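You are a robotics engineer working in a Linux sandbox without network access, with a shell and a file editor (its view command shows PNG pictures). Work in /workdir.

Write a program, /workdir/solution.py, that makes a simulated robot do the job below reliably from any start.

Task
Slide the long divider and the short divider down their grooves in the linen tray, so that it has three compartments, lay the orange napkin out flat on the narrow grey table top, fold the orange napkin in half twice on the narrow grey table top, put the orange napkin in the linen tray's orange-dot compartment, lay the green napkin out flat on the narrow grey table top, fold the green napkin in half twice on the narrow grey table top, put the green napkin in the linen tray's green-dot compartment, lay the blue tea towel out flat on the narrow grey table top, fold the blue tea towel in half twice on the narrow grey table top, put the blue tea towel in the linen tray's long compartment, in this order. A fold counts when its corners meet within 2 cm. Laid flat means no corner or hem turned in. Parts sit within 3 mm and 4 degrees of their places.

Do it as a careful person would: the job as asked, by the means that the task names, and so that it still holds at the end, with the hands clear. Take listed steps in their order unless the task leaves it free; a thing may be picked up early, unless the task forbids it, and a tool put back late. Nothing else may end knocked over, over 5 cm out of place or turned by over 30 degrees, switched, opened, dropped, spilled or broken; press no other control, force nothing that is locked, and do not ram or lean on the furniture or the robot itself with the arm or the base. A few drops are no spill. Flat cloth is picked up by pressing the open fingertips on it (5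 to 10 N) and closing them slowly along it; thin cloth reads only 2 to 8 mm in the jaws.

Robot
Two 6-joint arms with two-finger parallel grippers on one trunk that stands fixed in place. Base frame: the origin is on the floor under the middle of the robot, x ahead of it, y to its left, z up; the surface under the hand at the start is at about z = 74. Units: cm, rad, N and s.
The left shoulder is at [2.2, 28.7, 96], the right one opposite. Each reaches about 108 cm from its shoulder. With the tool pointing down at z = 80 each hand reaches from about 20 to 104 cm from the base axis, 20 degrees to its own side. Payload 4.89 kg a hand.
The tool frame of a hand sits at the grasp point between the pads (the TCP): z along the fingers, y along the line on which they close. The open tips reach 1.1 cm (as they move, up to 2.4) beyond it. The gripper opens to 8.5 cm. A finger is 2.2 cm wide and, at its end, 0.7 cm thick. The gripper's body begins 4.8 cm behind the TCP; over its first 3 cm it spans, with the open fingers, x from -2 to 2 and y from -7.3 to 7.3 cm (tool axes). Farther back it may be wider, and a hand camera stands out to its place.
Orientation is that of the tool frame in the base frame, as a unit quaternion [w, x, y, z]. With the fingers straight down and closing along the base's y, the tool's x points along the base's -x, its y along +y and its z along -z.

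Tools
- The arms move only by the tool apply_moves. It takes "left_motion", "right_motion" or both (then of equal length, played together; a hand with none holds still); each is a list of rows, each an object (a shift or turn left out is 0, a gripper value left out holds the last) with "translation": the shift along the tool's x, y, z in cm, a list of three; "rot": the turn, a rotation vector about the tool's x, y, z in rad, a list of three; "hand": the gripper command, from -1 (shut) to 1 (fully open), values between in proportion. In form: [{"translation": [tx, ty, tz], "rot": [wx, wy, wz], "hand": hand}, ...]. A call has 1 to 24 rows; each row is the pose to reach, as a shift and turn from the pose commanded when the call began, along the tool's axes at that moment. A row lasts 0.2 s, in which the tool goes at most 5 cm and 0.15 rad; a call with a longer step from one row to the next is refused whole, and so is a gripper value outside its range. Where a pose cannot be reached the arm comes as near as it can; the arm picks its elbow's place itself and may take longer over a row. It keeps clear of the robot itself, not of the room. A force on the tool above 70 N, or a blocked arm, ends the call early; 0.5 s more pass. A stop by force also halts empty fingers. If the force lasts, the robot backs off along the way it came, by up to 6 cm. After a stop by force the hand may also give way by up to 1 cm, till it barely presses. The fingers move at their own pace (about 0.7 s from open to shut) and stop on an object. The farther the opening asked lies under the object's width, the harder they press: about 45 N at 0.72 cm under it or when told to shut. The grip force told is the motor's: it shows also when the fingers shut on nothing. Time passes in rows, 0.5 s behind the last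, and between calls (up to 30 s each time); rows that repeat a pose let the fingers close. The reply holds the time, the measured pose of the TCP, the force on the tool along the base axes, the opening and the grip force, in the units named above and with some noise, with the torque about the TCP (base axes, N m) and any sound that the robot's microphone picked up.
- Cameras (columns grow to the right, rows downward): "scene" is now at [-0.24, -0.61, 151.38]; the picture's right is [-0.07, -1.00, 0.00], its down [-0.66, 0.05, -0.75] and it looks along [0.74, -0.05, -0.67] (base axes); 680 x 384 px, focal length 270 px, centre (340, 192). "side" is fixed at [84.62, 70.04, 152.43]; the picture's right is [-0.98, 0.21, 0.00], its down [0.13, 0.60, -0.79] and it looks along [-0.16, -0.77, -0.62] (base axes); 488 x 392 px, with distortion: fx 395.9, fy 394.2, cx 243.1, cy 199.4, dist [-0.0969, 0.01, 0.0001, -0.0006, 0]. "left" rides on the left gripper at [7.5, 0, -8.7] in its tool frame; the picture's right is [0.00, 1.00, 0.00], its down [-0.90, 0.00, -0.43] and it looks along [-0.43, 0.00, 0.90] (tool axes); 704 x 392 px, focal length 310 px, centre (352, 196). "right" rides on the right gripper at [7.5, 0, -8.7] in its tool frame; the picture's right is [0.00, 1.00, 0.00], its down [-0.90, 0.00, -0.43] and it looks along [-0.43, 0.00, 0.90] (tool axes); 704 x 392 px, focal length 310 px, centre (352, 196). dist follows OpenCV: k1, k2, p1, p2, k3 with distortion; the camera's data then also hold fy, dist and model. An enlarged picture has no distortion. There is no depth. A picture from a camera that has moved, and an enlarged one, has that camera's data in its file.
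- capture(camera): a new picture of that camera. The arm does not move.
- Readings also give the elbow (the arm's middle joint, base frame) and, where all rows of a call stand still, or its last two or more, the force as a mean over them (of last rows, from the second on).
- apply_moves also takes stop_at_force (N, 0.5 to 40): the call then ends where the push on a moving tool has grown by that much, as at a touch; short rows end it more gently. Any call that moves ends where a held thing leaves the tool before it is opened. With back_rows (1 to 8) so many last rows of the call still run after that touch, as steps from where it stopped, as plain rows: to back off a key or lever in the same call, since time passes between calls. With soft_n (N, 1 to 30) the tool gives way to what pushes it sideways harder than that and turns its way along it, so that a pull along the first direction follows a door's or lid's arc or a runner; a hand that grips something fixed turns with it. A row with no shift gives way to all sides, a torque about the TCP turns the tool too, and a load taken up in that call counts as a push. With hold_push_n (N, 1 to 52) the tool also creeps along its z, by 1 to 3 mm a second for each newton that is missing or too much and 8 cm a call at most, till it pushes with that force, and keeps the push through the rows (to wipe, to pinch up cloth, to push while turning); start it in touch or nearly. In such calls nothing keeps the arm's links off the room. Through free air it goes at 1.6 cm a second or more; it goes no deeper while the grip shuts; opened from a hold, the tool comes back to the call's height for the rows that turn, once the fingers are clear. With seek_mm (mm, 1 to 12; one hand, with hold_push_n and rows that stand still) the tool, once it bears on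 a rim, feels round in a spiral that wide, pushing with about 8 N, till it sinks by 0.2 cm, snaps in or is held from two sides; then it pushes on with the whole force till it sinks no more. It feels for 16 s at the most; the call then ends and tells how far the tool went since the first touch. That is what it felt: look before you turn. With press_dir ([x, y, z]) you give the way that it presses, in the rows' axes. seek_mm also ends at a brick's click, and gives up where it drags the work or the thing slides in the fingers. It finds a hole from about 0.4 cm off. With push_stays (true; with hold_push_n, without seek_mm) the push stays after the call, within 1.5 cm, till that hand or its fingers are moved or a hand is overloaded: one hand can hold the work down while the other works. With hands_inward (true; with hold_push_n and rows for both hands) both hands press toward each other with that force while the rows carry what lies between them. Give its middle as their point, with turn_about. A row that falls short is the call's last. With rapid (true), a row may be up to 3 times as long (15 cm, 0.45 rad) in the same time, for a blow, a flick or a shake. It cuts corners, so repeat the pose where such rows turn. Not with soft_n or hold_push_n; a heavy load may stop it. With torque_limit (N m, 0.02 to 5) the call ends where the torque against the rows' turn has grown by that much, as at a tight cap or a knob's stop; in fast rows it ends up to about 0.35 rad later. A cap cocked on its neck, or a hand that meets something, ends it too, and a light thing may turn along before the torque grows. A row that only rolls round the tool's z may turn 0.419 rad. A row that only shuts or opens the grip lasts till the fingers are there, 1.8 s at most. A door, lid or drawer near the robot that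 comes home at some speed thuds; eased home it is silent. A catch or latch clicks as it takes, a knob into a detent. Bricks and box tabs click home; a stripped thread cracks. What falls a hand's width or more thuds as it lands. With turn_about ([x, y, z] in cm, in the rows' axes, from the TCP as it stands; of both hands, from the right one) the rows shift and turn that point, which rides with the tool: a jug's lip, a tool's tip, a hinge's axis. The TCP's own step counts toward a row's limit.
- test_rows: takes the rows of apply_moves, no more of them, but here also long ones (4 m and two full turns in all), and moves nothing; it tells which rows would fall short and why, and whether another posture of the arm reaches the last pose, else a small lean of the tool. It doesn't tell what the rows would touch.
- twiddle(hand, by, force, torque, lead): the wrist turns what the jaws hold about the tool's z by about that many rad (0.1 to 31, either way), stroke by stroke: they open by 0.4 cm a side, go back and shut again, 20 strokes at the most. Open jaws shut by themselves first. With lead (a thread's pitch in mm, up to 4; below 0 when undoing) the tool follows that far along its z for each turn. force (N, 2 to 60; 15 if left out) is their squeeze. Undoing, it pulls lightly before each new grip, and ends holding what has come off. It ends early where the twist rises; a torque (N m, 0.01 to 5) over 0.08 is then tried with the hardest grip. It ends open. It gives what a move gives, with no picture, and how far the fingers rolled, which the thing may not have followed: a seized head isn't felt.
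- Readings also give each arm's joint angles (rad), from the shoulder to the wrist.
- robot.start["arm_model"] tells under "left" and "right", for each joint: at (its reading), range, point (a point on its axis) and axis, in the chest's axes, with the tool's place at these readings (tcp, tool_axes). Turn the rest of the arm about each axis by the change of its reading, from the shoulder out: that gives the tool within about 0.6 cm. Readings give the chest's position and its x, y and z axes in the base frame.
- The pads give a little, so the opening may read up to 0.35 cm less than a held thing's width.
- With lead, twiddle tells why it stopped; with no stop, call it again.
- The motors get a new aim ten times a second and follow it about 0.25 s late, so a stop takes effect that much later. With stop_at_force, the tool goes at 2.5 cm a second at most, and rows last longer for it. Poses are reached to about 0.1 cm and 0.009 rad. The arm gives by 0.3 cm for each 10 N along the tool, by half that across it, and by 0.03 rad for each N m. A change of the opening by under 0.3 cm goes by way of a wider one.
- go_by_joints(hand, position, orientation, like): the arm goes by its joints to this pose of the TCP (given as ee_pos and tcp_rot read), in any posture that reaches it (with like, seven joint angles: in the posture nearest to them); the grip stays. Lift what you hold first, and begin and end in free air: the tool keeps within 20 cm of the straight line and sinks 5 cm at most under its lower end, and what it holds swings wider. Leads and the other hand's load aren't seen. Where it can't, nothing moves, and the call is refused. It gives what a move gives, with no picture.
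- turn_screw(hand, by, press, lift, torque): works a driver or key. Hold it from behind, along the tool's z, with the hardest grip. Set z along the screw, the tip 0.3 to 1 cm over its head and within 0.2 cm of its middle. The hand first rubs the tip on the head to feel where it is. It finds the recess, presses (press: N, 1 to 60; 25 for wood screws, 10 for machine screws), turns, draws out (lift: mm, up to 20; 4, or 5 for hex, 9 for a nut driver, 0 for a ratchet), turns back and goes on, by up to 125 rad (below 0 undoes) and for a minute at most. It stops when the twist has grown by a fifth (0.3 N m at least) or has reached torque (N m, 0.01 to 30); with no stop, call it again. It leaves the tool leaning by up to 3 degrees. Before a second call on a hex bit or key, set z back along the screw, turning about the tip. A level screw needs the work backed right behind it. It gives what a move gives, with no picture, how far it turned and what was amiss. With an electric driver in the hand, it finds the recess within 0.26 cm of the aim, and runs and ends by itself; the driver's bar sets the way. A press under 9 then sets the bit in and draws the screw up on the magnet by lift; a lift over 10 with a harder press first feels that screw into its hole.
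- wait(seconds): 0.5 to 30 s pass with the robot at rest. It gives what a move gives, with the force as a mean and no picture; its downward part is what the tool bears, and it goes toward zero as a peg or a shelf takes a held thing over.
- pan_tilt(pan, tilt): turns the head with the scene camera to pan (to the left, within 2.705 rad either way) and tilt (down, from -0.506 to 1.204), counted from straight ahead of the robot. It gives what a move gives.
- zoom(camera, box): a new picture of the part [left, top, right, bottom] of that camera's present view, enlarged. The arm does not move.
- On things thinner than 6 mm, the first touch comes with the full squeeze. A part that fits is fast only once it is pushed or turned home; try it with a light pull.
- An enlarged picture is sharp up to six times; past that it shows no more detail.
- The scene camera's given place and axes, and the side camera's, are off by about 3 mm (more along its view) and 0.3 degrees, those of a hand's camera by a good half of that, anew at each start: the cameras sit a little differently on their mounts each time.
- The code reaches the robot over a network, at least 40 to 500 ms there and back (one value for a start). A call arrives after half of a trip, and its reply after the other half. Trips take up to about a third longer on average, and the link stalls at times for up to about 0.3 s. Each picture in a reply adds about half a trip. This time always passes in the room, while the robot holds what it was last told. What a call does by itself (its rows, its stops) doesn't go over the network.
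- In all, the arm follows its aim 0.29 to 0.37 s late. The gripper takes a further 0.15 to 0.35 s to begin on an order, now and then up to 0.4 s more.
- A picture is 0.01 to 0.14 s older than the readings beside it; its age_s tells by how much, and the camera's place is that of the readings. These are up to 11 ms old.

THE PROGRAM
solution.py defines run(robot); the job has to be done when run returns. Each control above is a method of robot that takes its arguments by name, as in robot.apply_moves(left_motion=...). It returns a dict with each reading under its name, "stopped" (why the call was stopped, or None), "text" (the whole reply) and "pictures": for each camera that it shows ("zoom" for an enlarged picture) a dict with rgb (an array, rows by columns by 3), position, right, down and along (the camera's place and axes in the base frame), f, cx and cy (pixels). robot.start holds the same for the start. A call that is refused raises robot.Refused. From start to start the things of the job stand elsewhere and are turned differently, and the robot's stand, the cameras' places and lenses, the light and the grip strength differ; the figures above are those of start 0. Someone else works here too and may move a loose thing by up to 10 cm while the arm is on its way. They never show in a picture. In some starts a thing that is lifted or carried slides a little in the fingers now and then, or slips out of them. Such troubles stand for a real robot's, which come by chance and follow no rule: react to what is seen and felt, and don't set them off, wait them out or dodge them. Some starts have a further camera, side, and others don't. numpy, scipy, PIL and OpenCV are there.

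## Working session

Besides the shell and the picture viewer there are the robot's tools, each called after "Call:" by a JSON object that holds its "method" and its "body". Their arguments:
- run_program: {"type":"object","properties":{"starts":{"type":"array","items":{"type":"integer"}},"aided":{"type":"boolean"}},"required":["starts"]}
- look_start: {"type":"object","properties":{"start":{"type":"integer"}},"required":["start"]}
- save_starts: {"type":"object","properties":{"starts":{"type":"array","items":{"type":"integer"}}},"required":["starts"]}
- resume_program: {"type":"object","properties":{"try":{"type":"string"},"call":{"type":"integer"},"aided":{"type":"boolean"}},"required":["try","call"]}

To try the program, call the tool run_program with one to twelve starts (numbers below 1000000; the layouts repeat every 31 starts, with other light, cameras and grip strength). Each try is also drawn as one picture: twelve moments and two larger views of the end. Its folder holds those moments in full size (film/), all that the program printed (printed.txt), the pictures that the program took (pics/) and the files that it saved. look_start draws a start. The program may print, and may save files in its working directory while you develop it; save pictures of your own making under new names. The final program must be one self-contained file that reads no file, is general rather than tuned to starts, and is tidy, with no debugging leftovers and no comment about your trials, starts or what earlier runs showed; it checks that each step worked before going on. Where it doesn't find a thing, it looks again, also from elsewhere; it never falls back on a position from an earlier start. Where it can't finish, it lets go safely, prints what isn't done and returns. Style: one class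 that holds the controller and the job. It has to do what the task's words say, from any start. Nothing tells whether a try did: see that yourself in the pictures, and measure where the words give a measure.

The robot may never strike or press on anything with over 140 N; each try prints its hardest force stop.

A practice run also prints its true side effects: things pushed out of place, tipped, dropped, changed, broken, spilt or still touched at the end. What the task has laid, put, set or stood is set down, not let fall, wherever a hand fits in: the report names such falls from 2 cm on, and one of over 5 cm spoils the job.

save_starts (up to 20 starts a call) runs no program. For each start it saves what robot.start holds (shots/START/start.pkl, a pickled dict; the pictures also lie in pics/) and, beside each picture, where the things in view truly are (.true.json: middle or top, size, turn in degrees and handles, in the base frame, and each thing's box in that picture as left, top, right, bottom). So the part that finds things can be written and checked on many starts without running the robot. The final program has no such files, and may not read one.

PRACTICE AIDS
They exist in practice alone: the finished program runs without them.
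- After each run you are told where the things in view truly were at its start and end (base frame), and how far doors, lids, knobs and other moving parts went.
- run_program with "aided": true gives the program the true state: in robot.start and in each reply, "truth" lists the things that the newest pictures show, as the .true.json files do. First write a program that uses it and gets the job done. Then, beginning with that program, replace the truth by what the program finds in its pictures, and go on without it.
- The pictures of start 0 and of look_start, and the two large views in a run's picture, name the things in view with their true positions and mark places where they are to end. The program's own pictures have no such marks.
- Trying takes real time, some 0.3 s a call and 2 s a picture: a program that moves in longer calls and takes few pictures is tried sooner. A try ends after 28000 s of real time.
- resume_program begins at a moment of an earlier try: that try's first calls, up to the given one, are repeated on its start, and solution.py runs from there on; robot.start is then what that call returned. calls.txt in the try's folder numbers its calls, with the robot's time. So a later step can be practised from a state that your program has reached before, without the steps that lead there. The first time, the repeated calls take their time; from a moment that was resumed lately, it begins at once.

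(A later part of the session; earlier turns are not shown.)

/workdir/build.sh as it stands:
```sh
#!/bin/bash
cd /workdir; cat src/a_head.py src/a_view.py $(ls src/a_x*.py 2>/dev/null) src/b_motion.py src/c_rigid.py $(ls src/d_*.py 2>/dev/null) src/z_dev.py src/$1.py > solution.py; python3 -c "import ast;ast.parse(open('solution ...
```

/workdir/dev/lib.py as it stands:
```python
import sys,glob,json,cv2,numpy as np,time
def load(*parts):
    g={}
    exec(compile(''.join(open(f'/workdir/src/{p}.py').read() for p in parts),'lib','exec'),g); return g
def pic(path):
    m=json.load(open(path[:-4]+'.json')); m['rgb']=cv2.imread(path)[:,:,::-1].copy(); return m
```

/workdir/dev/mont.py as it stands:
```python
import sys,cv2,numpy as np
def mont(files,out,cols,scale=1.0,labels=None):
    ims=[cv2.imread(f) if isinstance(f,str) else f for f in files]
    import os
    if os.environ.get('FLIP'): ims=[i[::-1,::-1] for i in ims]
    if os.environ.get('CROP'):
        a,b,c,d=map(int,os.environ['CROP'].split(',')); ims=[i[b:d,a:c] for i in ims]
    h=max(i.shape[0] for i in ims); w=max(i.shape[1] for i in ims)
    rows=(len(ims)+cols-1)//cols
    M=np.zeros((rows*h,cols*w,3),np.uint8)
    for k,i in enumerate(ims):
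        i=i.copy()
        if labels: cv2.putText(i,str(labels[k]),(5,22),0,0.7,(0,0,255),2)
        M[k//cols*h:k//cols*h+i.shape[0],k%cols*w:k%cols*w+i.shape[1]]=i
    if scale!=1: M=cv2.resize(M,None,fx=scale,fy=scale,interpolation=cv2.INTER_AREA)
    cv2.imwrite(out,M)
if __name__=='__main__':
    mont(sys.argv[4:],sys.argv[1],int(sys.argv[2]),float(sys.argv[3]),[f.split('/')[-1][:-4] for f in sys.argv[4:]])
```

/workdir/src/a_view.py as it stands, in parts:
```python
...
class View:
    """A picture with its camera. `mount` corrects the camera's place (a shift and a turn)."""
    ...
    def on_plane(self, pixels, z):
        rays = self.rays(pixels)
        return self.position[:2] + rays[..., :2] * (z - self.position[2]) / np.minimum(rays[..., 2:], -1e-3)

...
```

View /tmp/m1.png

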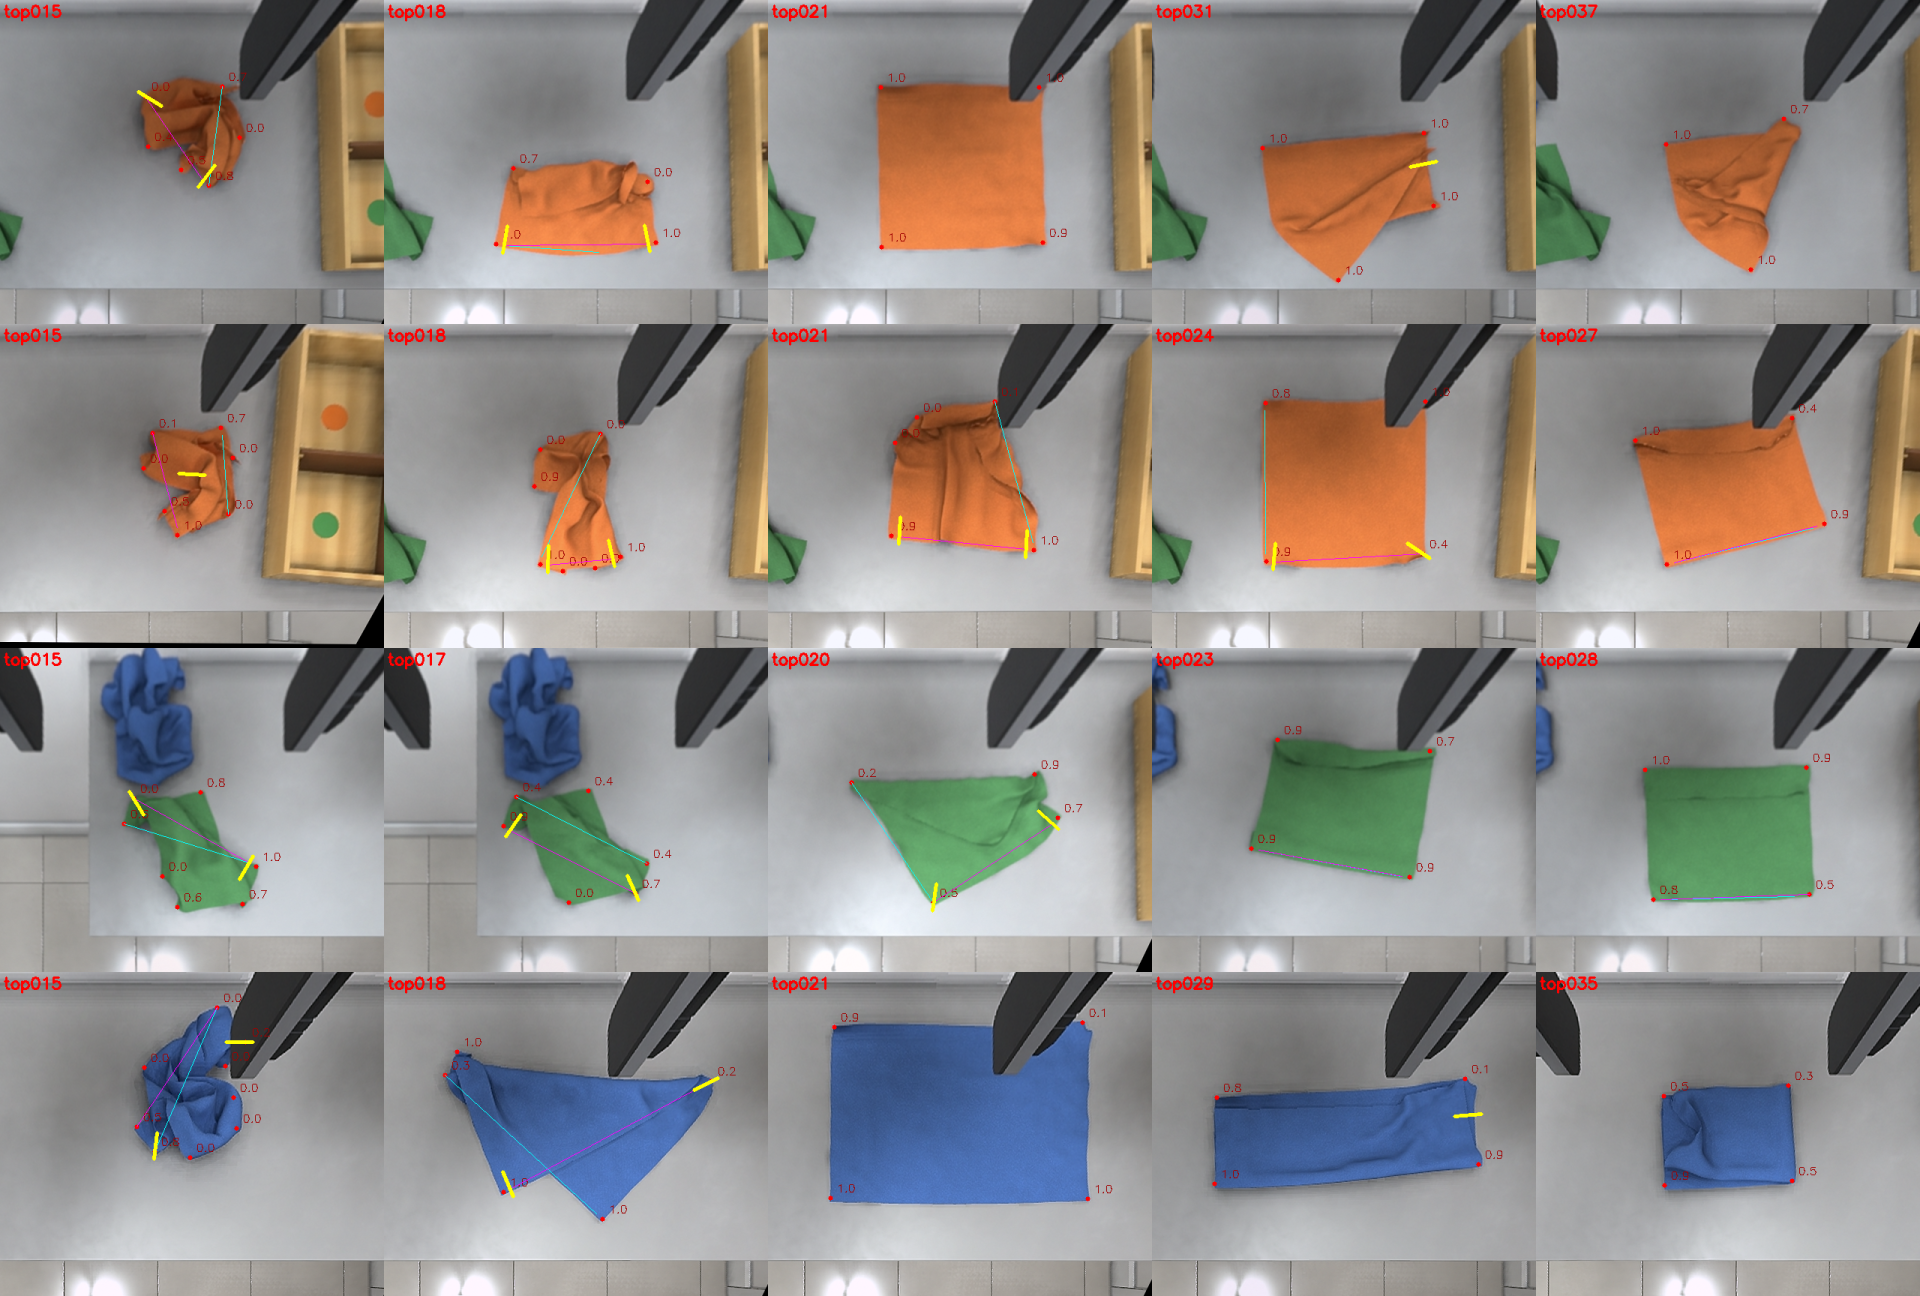

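```bash
cd /workdir && CROP=190,40,490,300 python3 dev/mont.py /tmp/m1.png 6 1.05 runs/019_start0/*hang.png runs/019_start5/*hang.png  runs/019_start4/*hang.png runs/019_start16/*hang.png runs/019_start1/*hang.png runs/019_start8/*hang.png; ls runs/019_start{0,5,4,16,1,8}/*hang.png
```

```text
runs/019_start0/p016_scene_hang.png
runs/019_start0/p019_scene_hang.png
runs/019_start1/p016_scene_hang.png
runs/019_start1/p019_scene_hang.png
runs/019_start16/p018_scene_hang.png
runs/019_start16/p021_scene_hang.png
runs/019_start4/p018_scene_hang.png
runs/019_start4/p021_scene_hang.png
runs/019_start4/p026_scene_hang.png
runs/019_start5/p016_scene_hang.png
runs/019_start5/p019_scene_hang.png
runs/019_start5/p022_scene_hang.png
runs/019_start5/p025_scene_hang.png
runs/019_start8/p016_scene_hang.png
runs/019_start8/p019_scene_hang.png
runs/019_start8/p022_scene_hang.png
runs/019_start8/p027_scene_hang.png
```

View /tmp/m1.png

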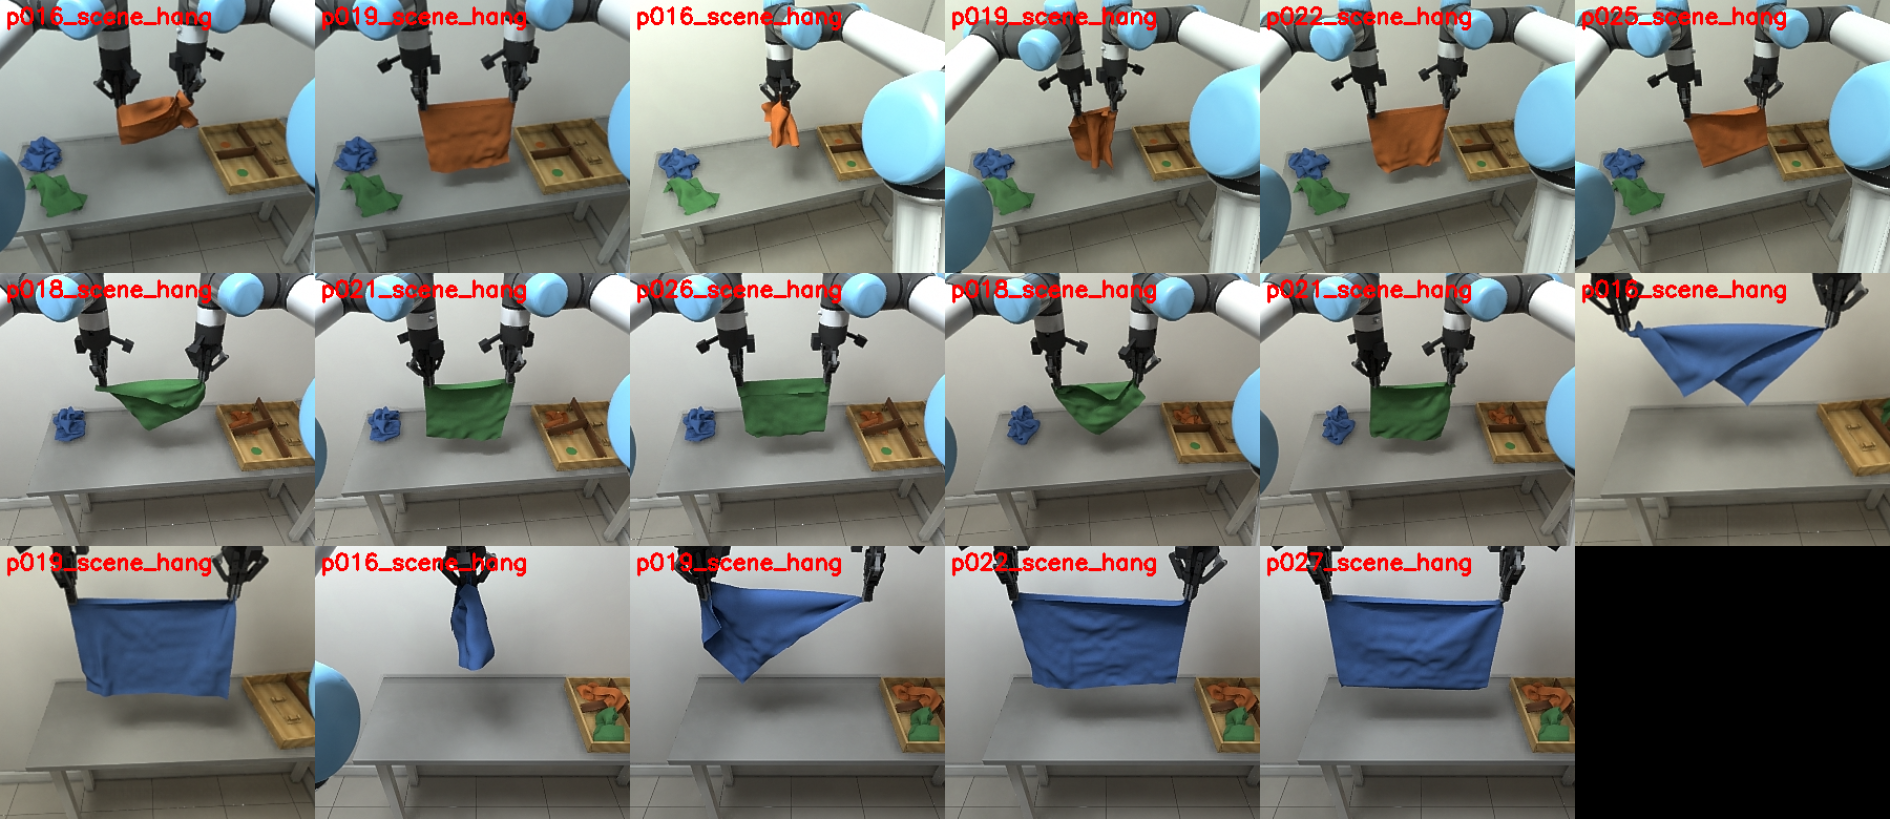

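```bash
cd /workdir && cat /tmp/t.py; FLIP=1 python3 dev/mont.py /tmp/m1.png 2 1.3 runs/019_start4/p02[2345]*.png runs/019_start4/p02[78]*.png
```

```text
import sys; sys.path.insert(0,'/workdir/dev')
import fake,importlib.util,os,numpy as np,glob,time,cv2
sp=importlib.util.spec_from_file_location('sol','/workdir/solution.py'); m=importlib.util.module_from_spec(sp); sp.loader.exec_module(m)
os.makedirs('/tmp/fake',exist_ok=True); os.chdir('/tmp/fake')
from lib import pic
from mont import mont
def shape(run,p,col):
    V=[]
    for n in (p-1,p):
        P=pic(glob.glob(f'/workdir/runs/{run}/p{n:03d}*.png')[0]); v=m.View(P,np.array(P['white'],np.float32),np.array(P['mount'])); v.hide_fingers(); V.append(v)
    return m.Shape(V,col)
if __name__=='__main__':
  f=fake.Fake(14); b=m.Dev(f); files=[]
  for run,p,col,laid in [('013_start14',2,'green',0),('013_start14',6,'green',1),('013_start14',10,'green',1),('013_start293',6,'green',1),('013_start293',10,'green',1),('012_start16',2,'blue',0),('012_start16',6,'blue',1),('012_start16',10,'blue',1),('012_start48',6,'blue',1),('012_start48',18,'blue',1),('012_start47',10,'blue',1),('012_start17',6,'blue',1)]:
    sh=shape(run,p,col); c=[c for c in m.CLOTHS if c.colour==col][0]
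    t=time.time(); H=sh.holds(max(c.size),laid); b.draw(sh,H,f'{run}_{p}.png'); files.append(f'{run}_{p}.png'); t1=time.time()
    for i,h in enumerate(H[:40]):
        r=b.plan_lift(h.spots,c,5)
        if r: b.pinch({k:v[0] for k,v in r.items()}); b.spread({k:v[1:] for k,v in r.items()},c,5,40); b.view_cloth=None; b.move(**{h:[m.shifted(m.REST[h],dx=10)] for h in m.HANDS}); break
    print(run,p,len(H),i,round(h.score,2),h.hem is not None,'%.2f %.2f'%(t1-t,time.time()-t1),sh.is_flat(c.size))
  mont(files,'/tmp/m.png',4,0.8)
```

View /tmp/m1.png

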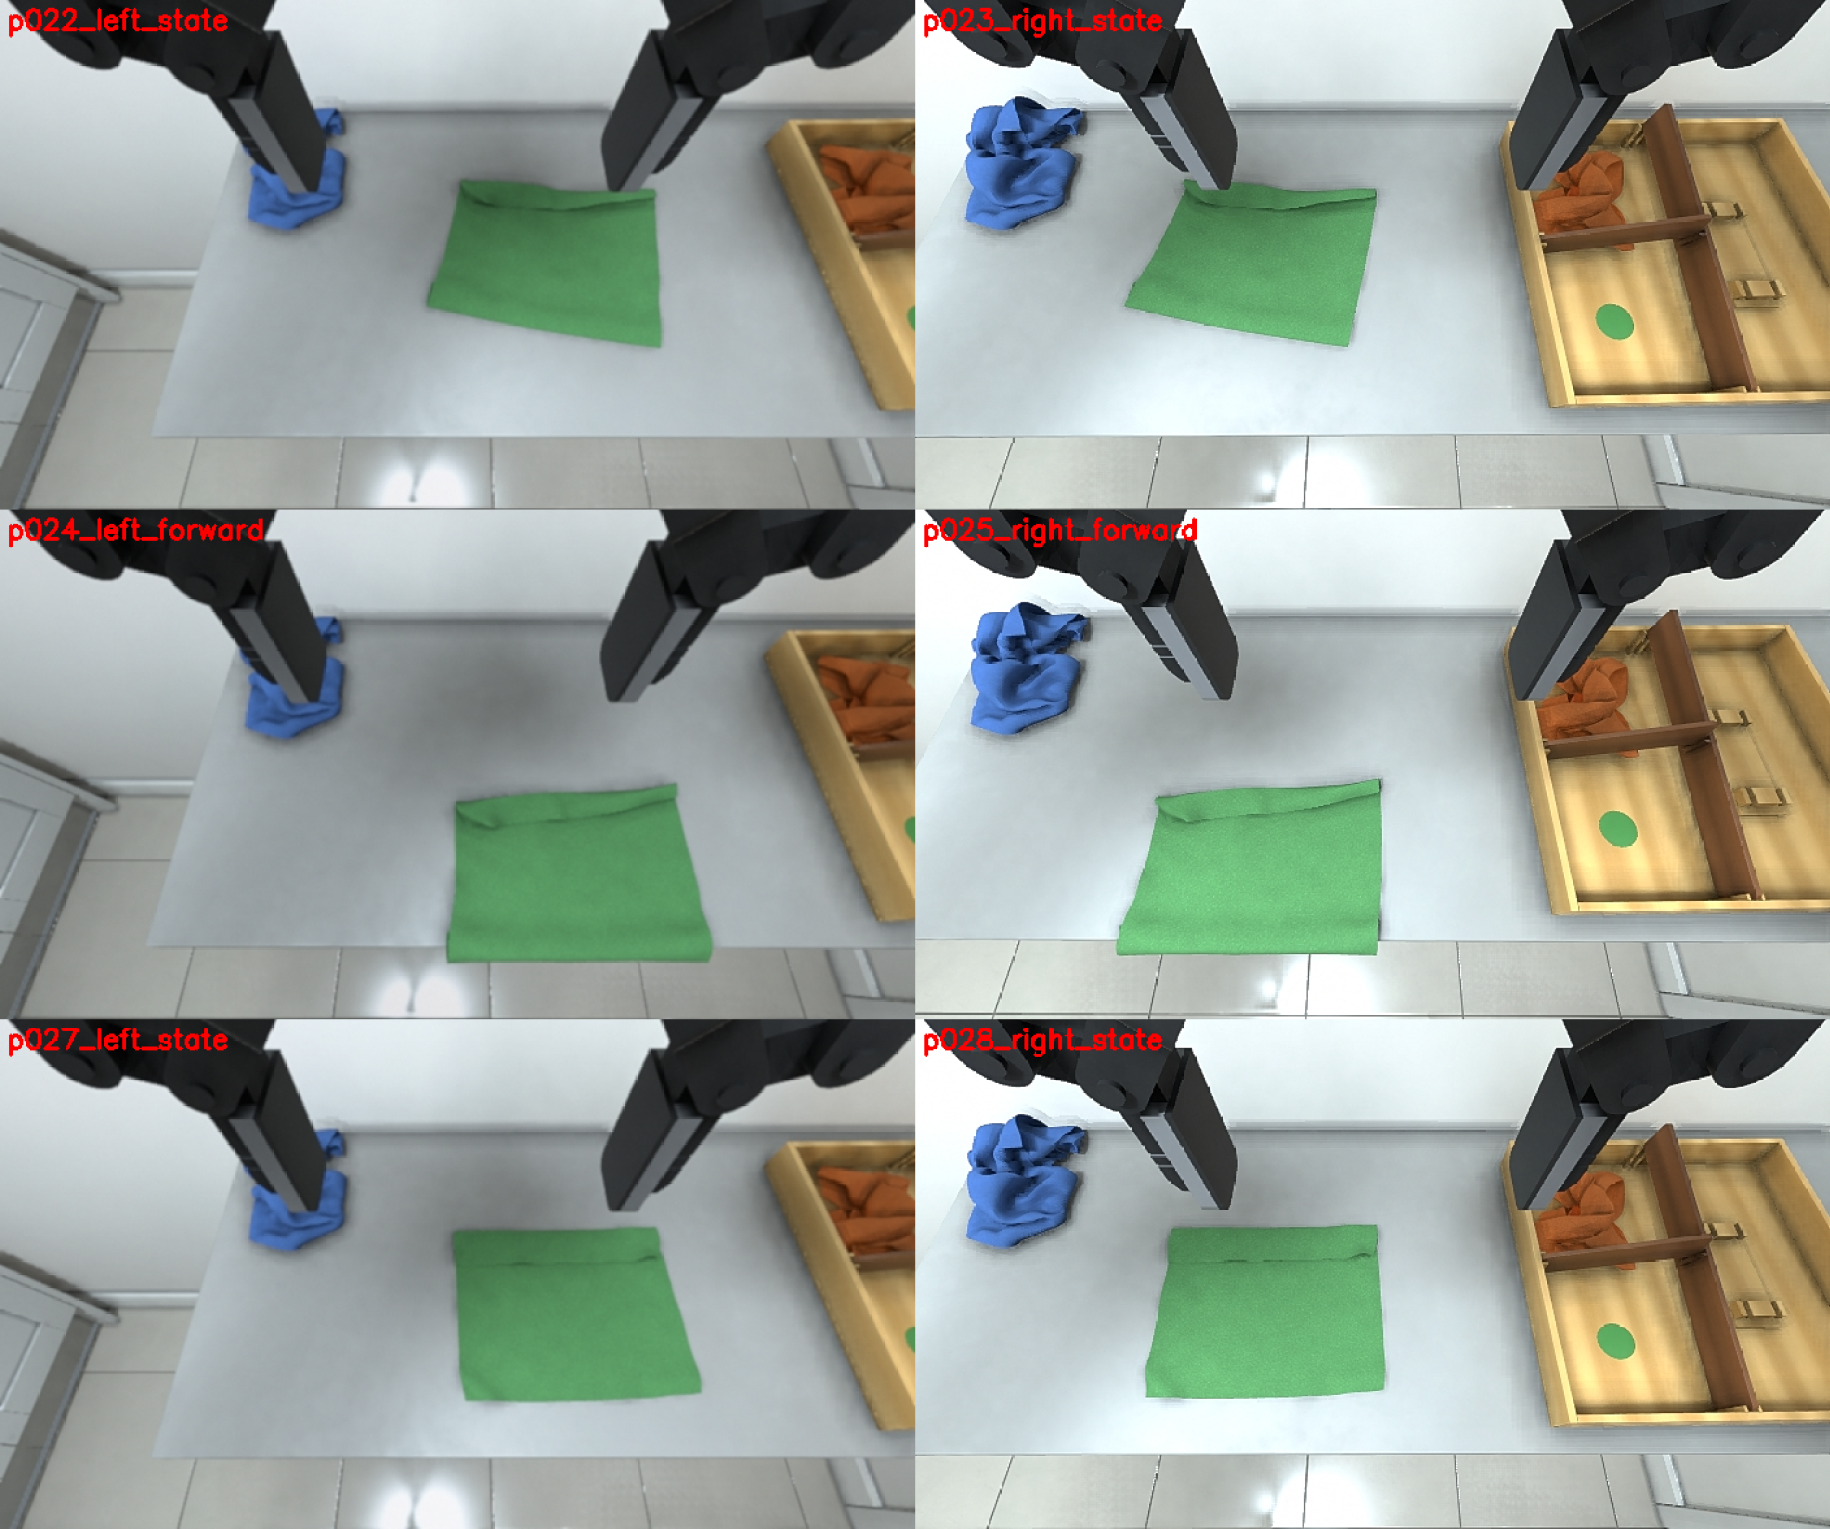

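```bash
cd /workdir && ls runs/019_start1/p0[23]*.png | tr '\n' ' '; FLIP=1 python3 dev/mont.py /tmp/m1.png 2 1.3 runs/019_start1/p02[2-9]*.png
```

```text
runs/019_start1/p020_left_state.png runs/019_start1/p021_right_state.png runs/019_start1/p022_left_forward.png runs/019_start1/p023_right_forward.png runs/019_start1/p024_left_f1over.png runs/019_start1/p025_right_f1over.png runs/019_start1/p026_left_f1after.png runs/019_start1/p027_right_f1after.png runs/019_start1/p028_left_fold1.png runs/019_start1/p029_right_fold1.png runs/019_start1/p030_right_f2pinch.png runs/019_start1/p031_right_f2over.png runs/019_start1/p032_sceneZ_f2over.png runs/019_start1/p033_right_f2after.png runs/019_start1/p034_left_fold2.png runs/019_start1/p035_right_fold2.png 
```

View /tmp/m1.png

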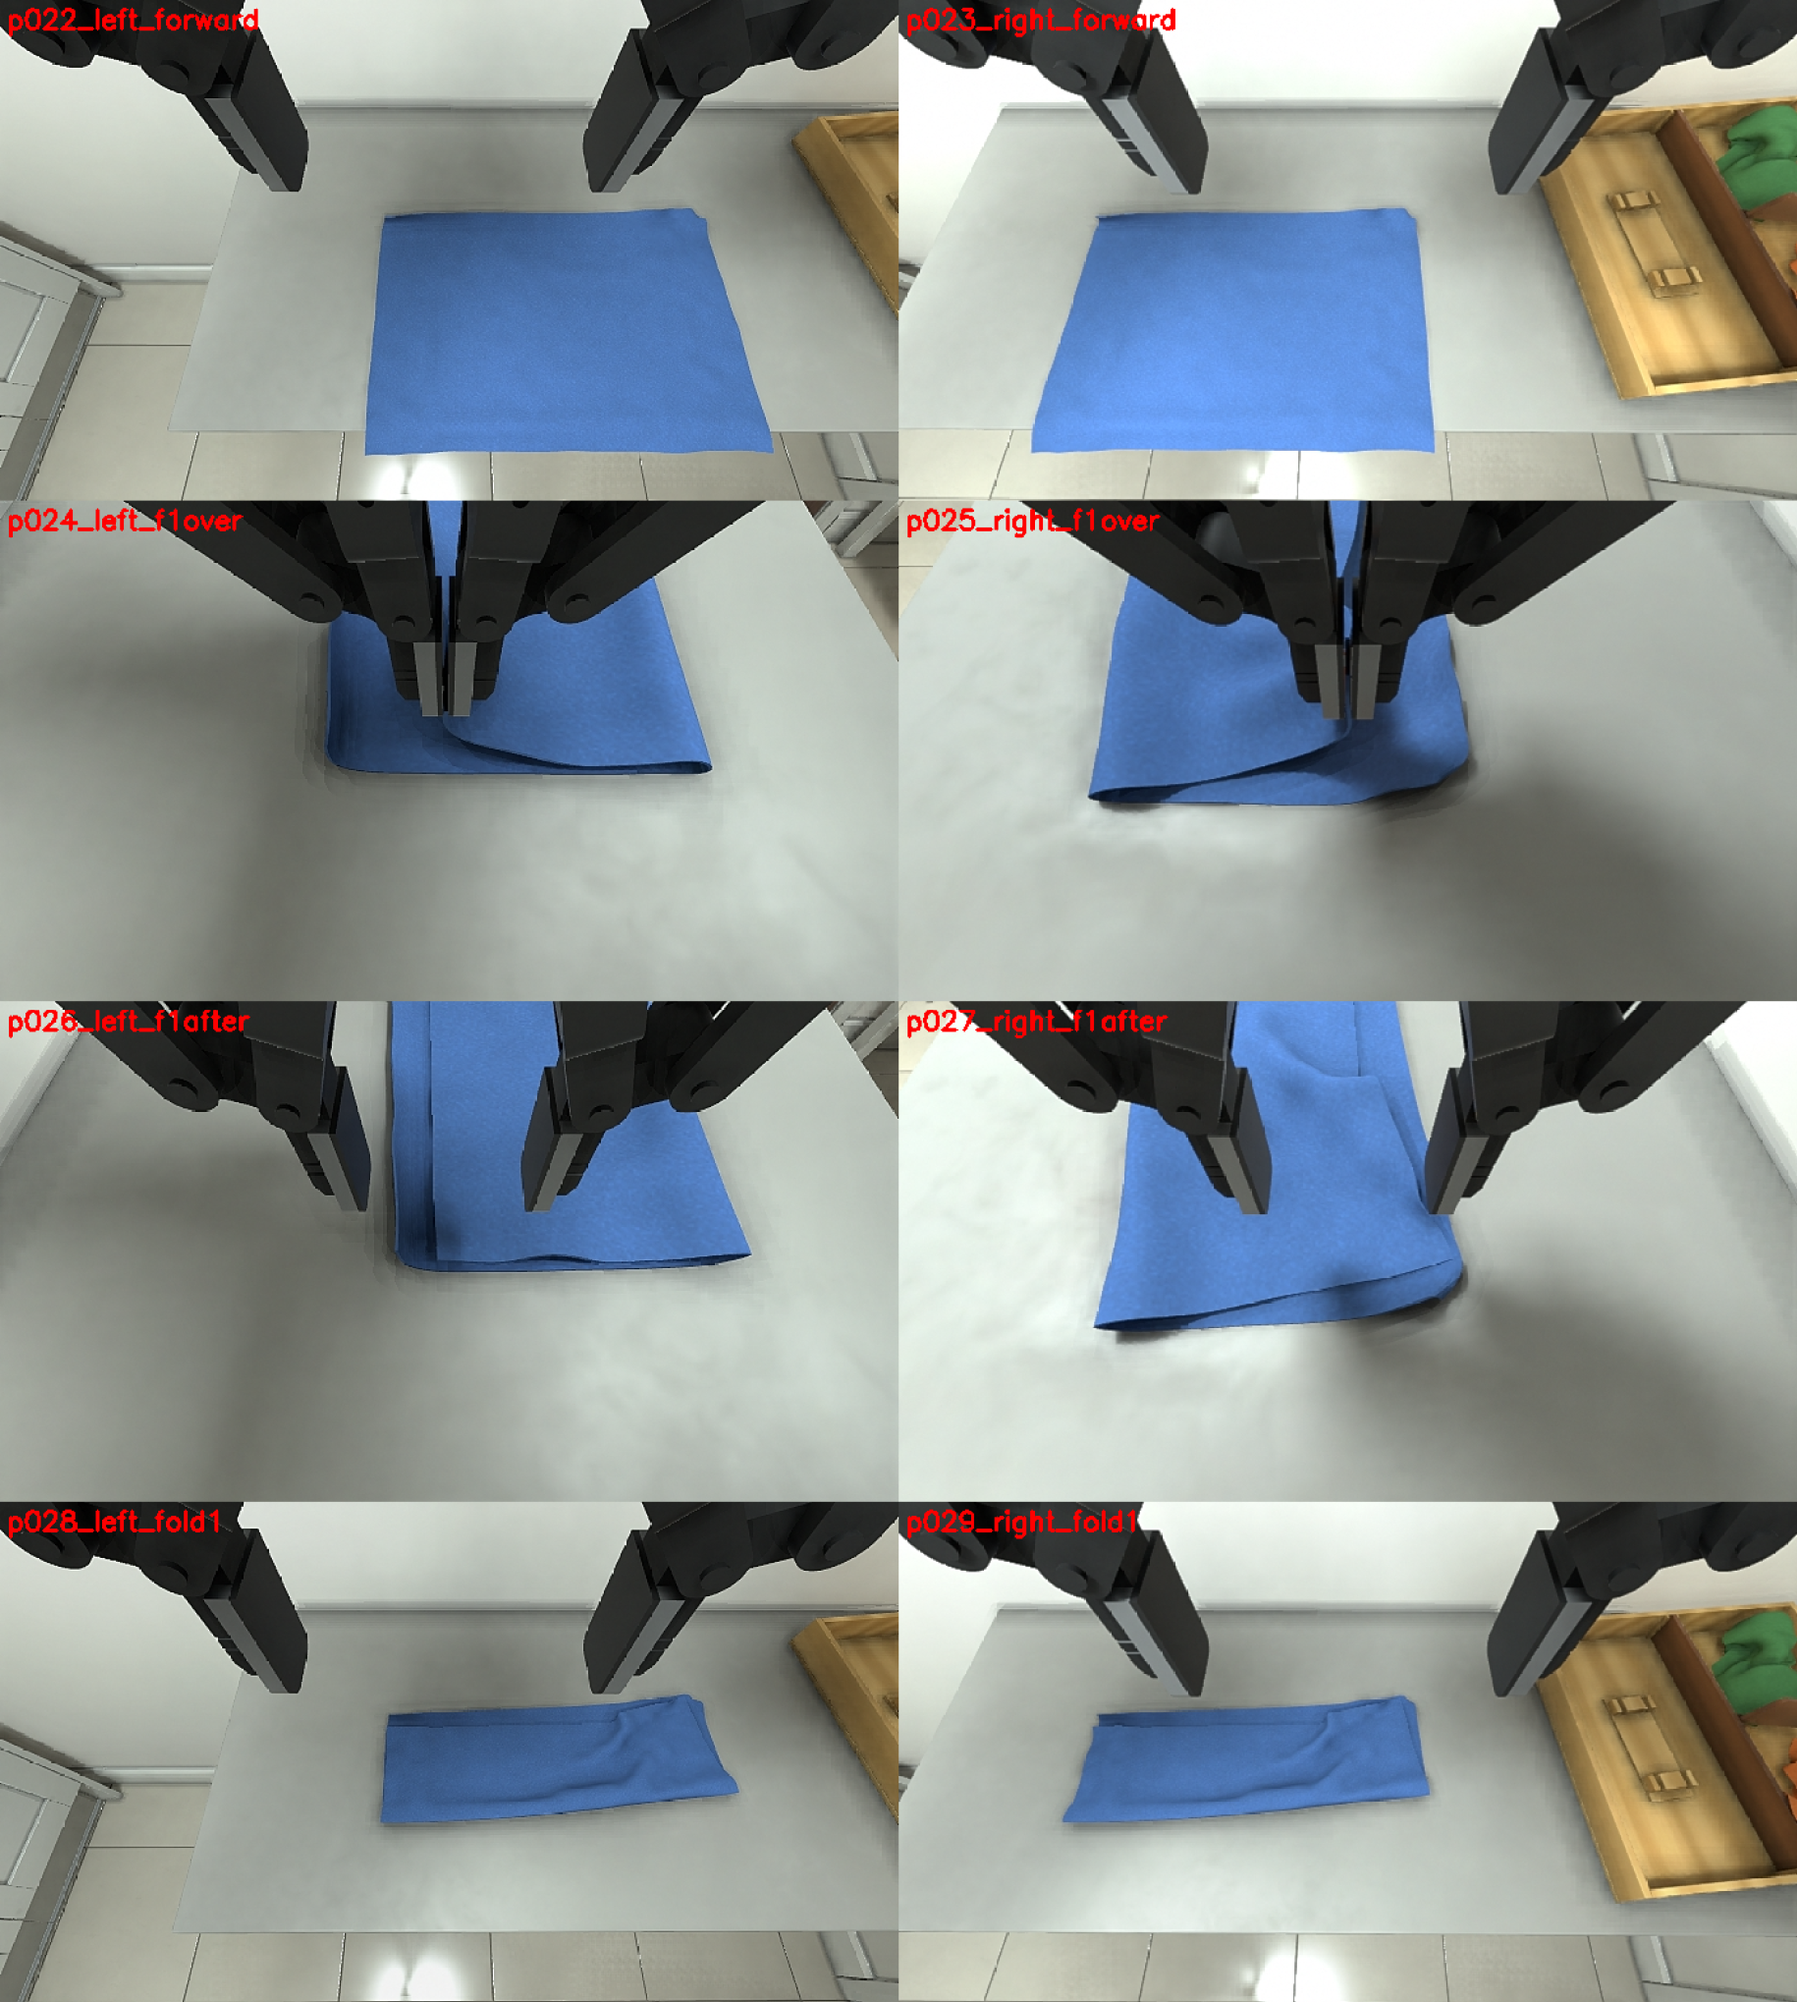

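```bash
cd /workdir && ./build.sh e11 && cat > /tmp/px.py <<'E'
import sys; sys.path.insert(0,'/tmp')
from t import *
def view(f):
    P=pic(glob.glob('/workdir/runs/'+f+'*.png')[0]); v=m.View(P,np.array(P['white'],np.float32),np.array(P['mount'])); v.P=P; return v
E
cat > /tmp/a.py <<'E'
import sys; sys.path.insert(0,'/tmp')
from px import *
v=view('019_start1/p026')
for n,p,z in [('top',(360.4,186.8),74.4),('bend',(384.4,180.6),74.1),('hem',(393.6,200),75.3),('spine',(115,192),74.4)]:
    print(n,v.on_plane(np.array(p),z))
print(v.position)
E
python3 /tmp/a.py; FLIP=1 python3 dev/mont.py /tmp/m1.png 2 1.3 runs/019_start1/p03[01345]*.png runs/019_start1/p032*.png
```

```text
top [84.92180983 17.98517838]
bend [86.26771861 18.2314649 ]
hem [86.67264777 17.61530782]
spine [71.20809211 17.66530839]
[84.46 24.94 90.11]
```

View /tmp/m1.png

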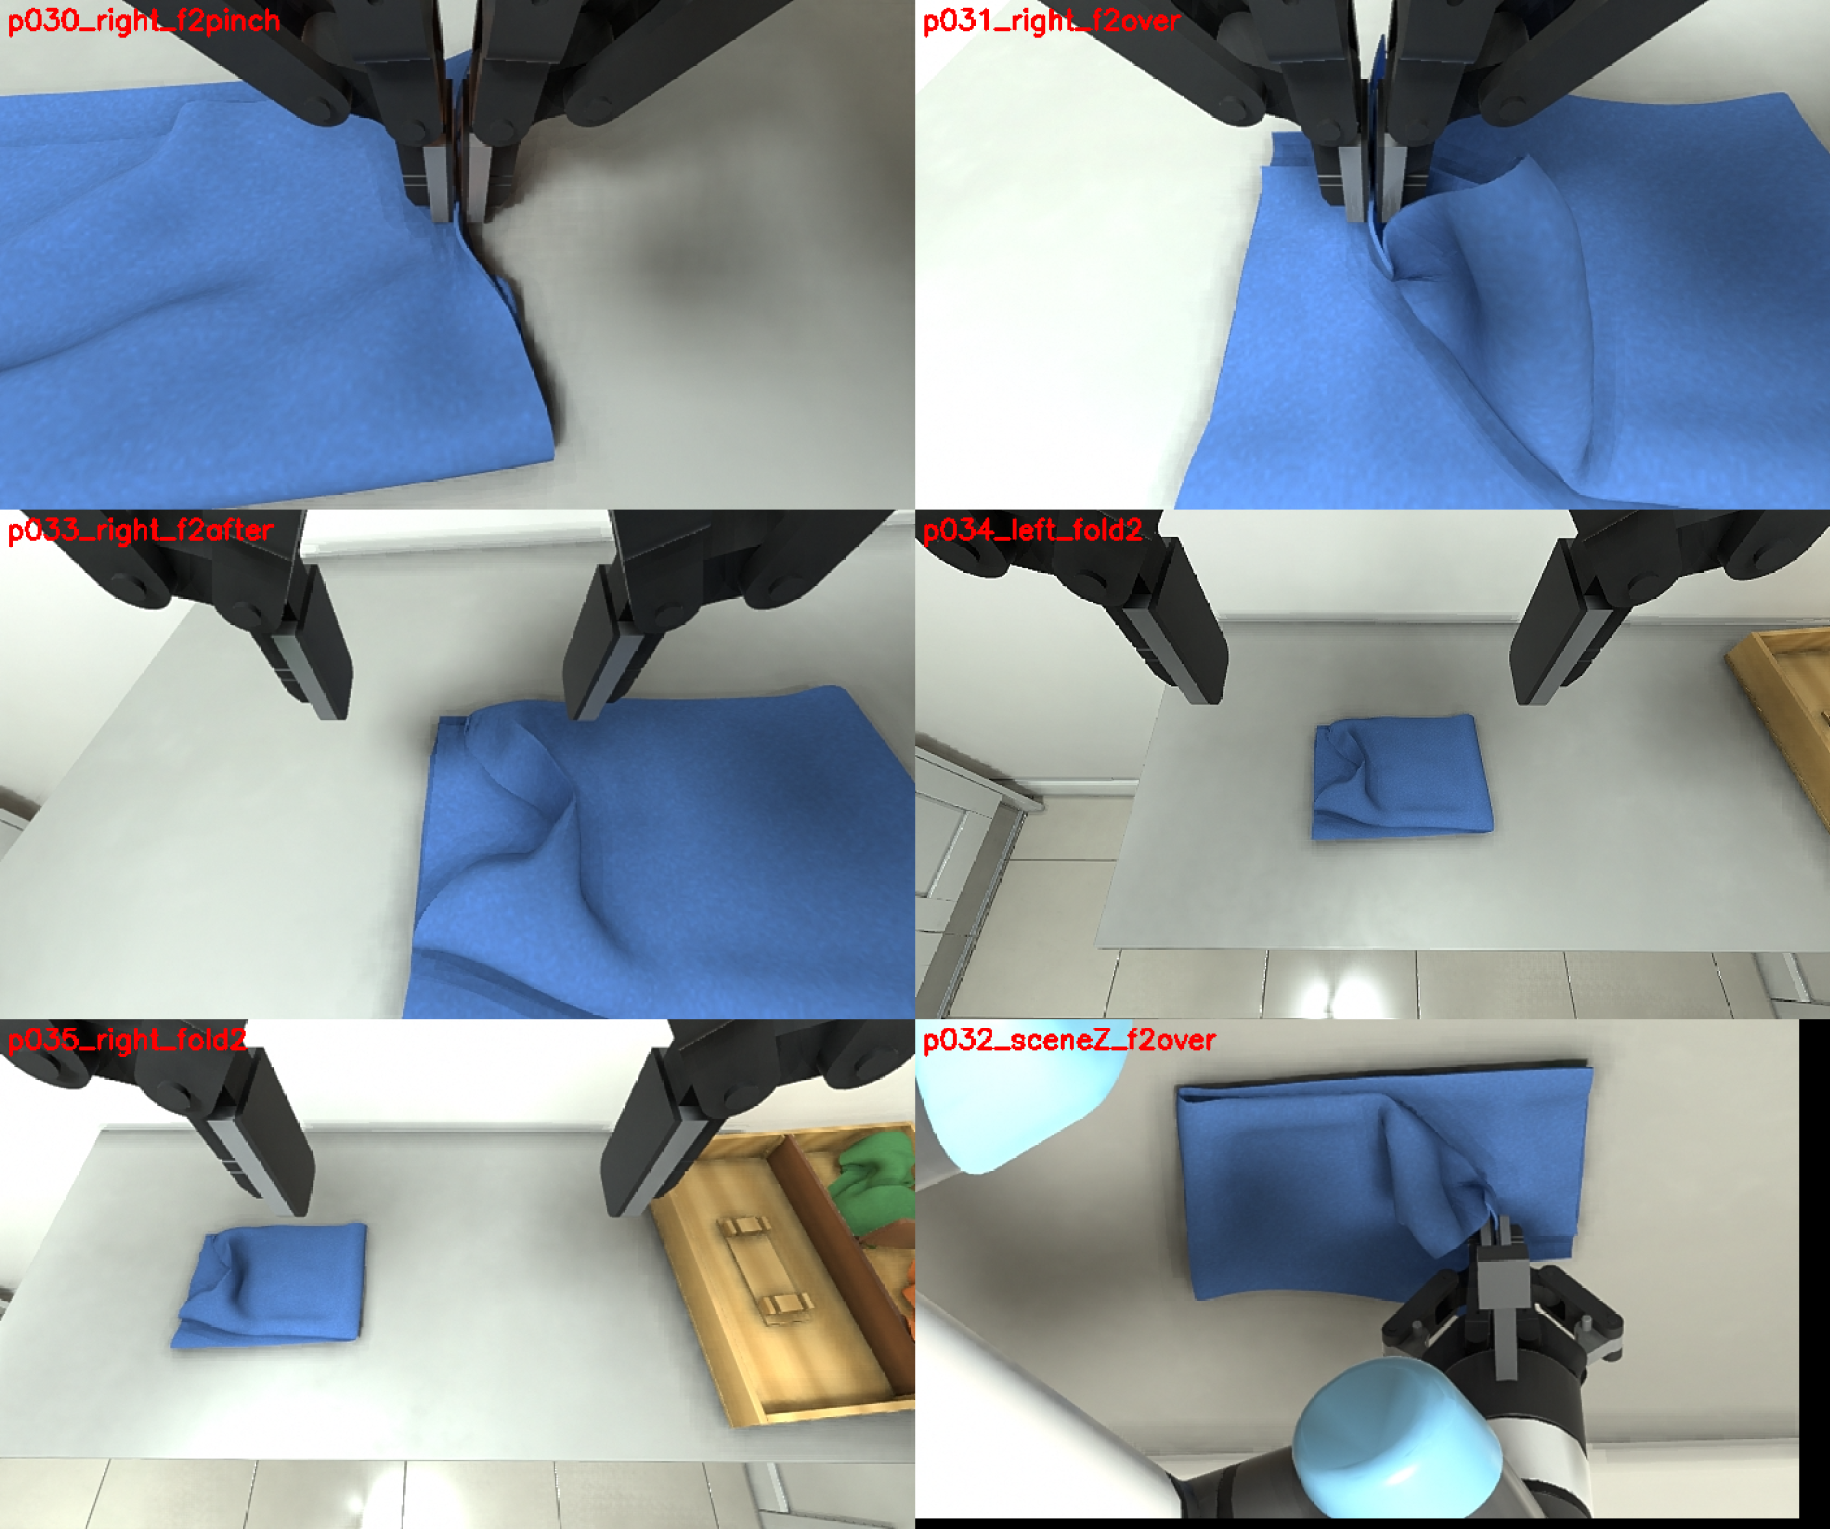

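```bash
cd /workdir && cat > /tmp/a.py <<'E'
import sys; sys.path.insert(0,'/tmp')
from px import *
v=view('019_start1/p024')
for n,p,z in [('spine',(148,184),74.4),('farbend',(703-345/1.293,391-(778-507)/1.293),74.1),('hem',(703-332/1.293,391-(740-507)/1.293),75.3)]:
    print(n,v.on_plane(np.array(p),z))
print(v.position,v.P['now']['left_ee_pos'])
v=view('019_start1/p025')
for n,p,z in [('spine',(703-(1105-910)/1.293,391-(806-507)/1.293),74.4),('far',(703-(1484-910)/1.293,391-(765-507)/1.293),74.6)]:
    print(n,v.on_plane(np.array(p),z))
v=view('019_start1/p027')
for n,p,z in [('spine',(703-(1110-910)/1.293,391-(1342-1013)/1.293),74.4),('top',(703-(1478-910)/1.293,391-(1273-1013)/1.293),75)]:
    print(n,v.on_plane(np.array(p),z))
E
python3 /tmp/a.py; FLIP=1 CROP=230,40,480,240 python3 dev/mont.py /tmp/m1.png 2 3.2 runs/019_start1/p02[45]*.png runs/019_start0/p02[67]*.png; sed -n '100,125p' runs/019_start1/calls.txt | cut -c1-200
```

```text
spine [70.90057484 18.372877  ]
farbend [85.69417014 18.40367788]
hem [86.02623557 17.31626984]
[81.33 24.55 88.99] [81.28, 17.15, 80.19]
spine [ 72.54414193 -24.37774267]
far [ 87.16579143 -22.88663413]
spine [ 75.08323455 -25.29113938]
top [ 89.89675208 -22.71698231]
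100 229.5 s capture
101 232.3 s apply_moves
102 235.4 s apply_moves
103 238.2 s apply_moves
104 238.4 s capture
105 238.7 s capture
106 242.9 s apply_moves
107 244.7 s apply_moves
108 248.1 s apply_moves
109 248.3 s capture
110 248.6 s capture
111 250.2 s apply_moves
112 252.0 s apply_moves
113 253.1 s apply_moves
114 253.3 s capture
115 253.5 s capture
116 256.8 s apply_moves
117 256.9 s capture
118 257.2 s capture
119 259.9 s apply_moves
120 262.5 s apply_moves
121 263.4 s apply_moves
122 266.2 s apply_moves
123 266.4 s capture
124 271.3 s apply_moves
125 271.5 s capture
```

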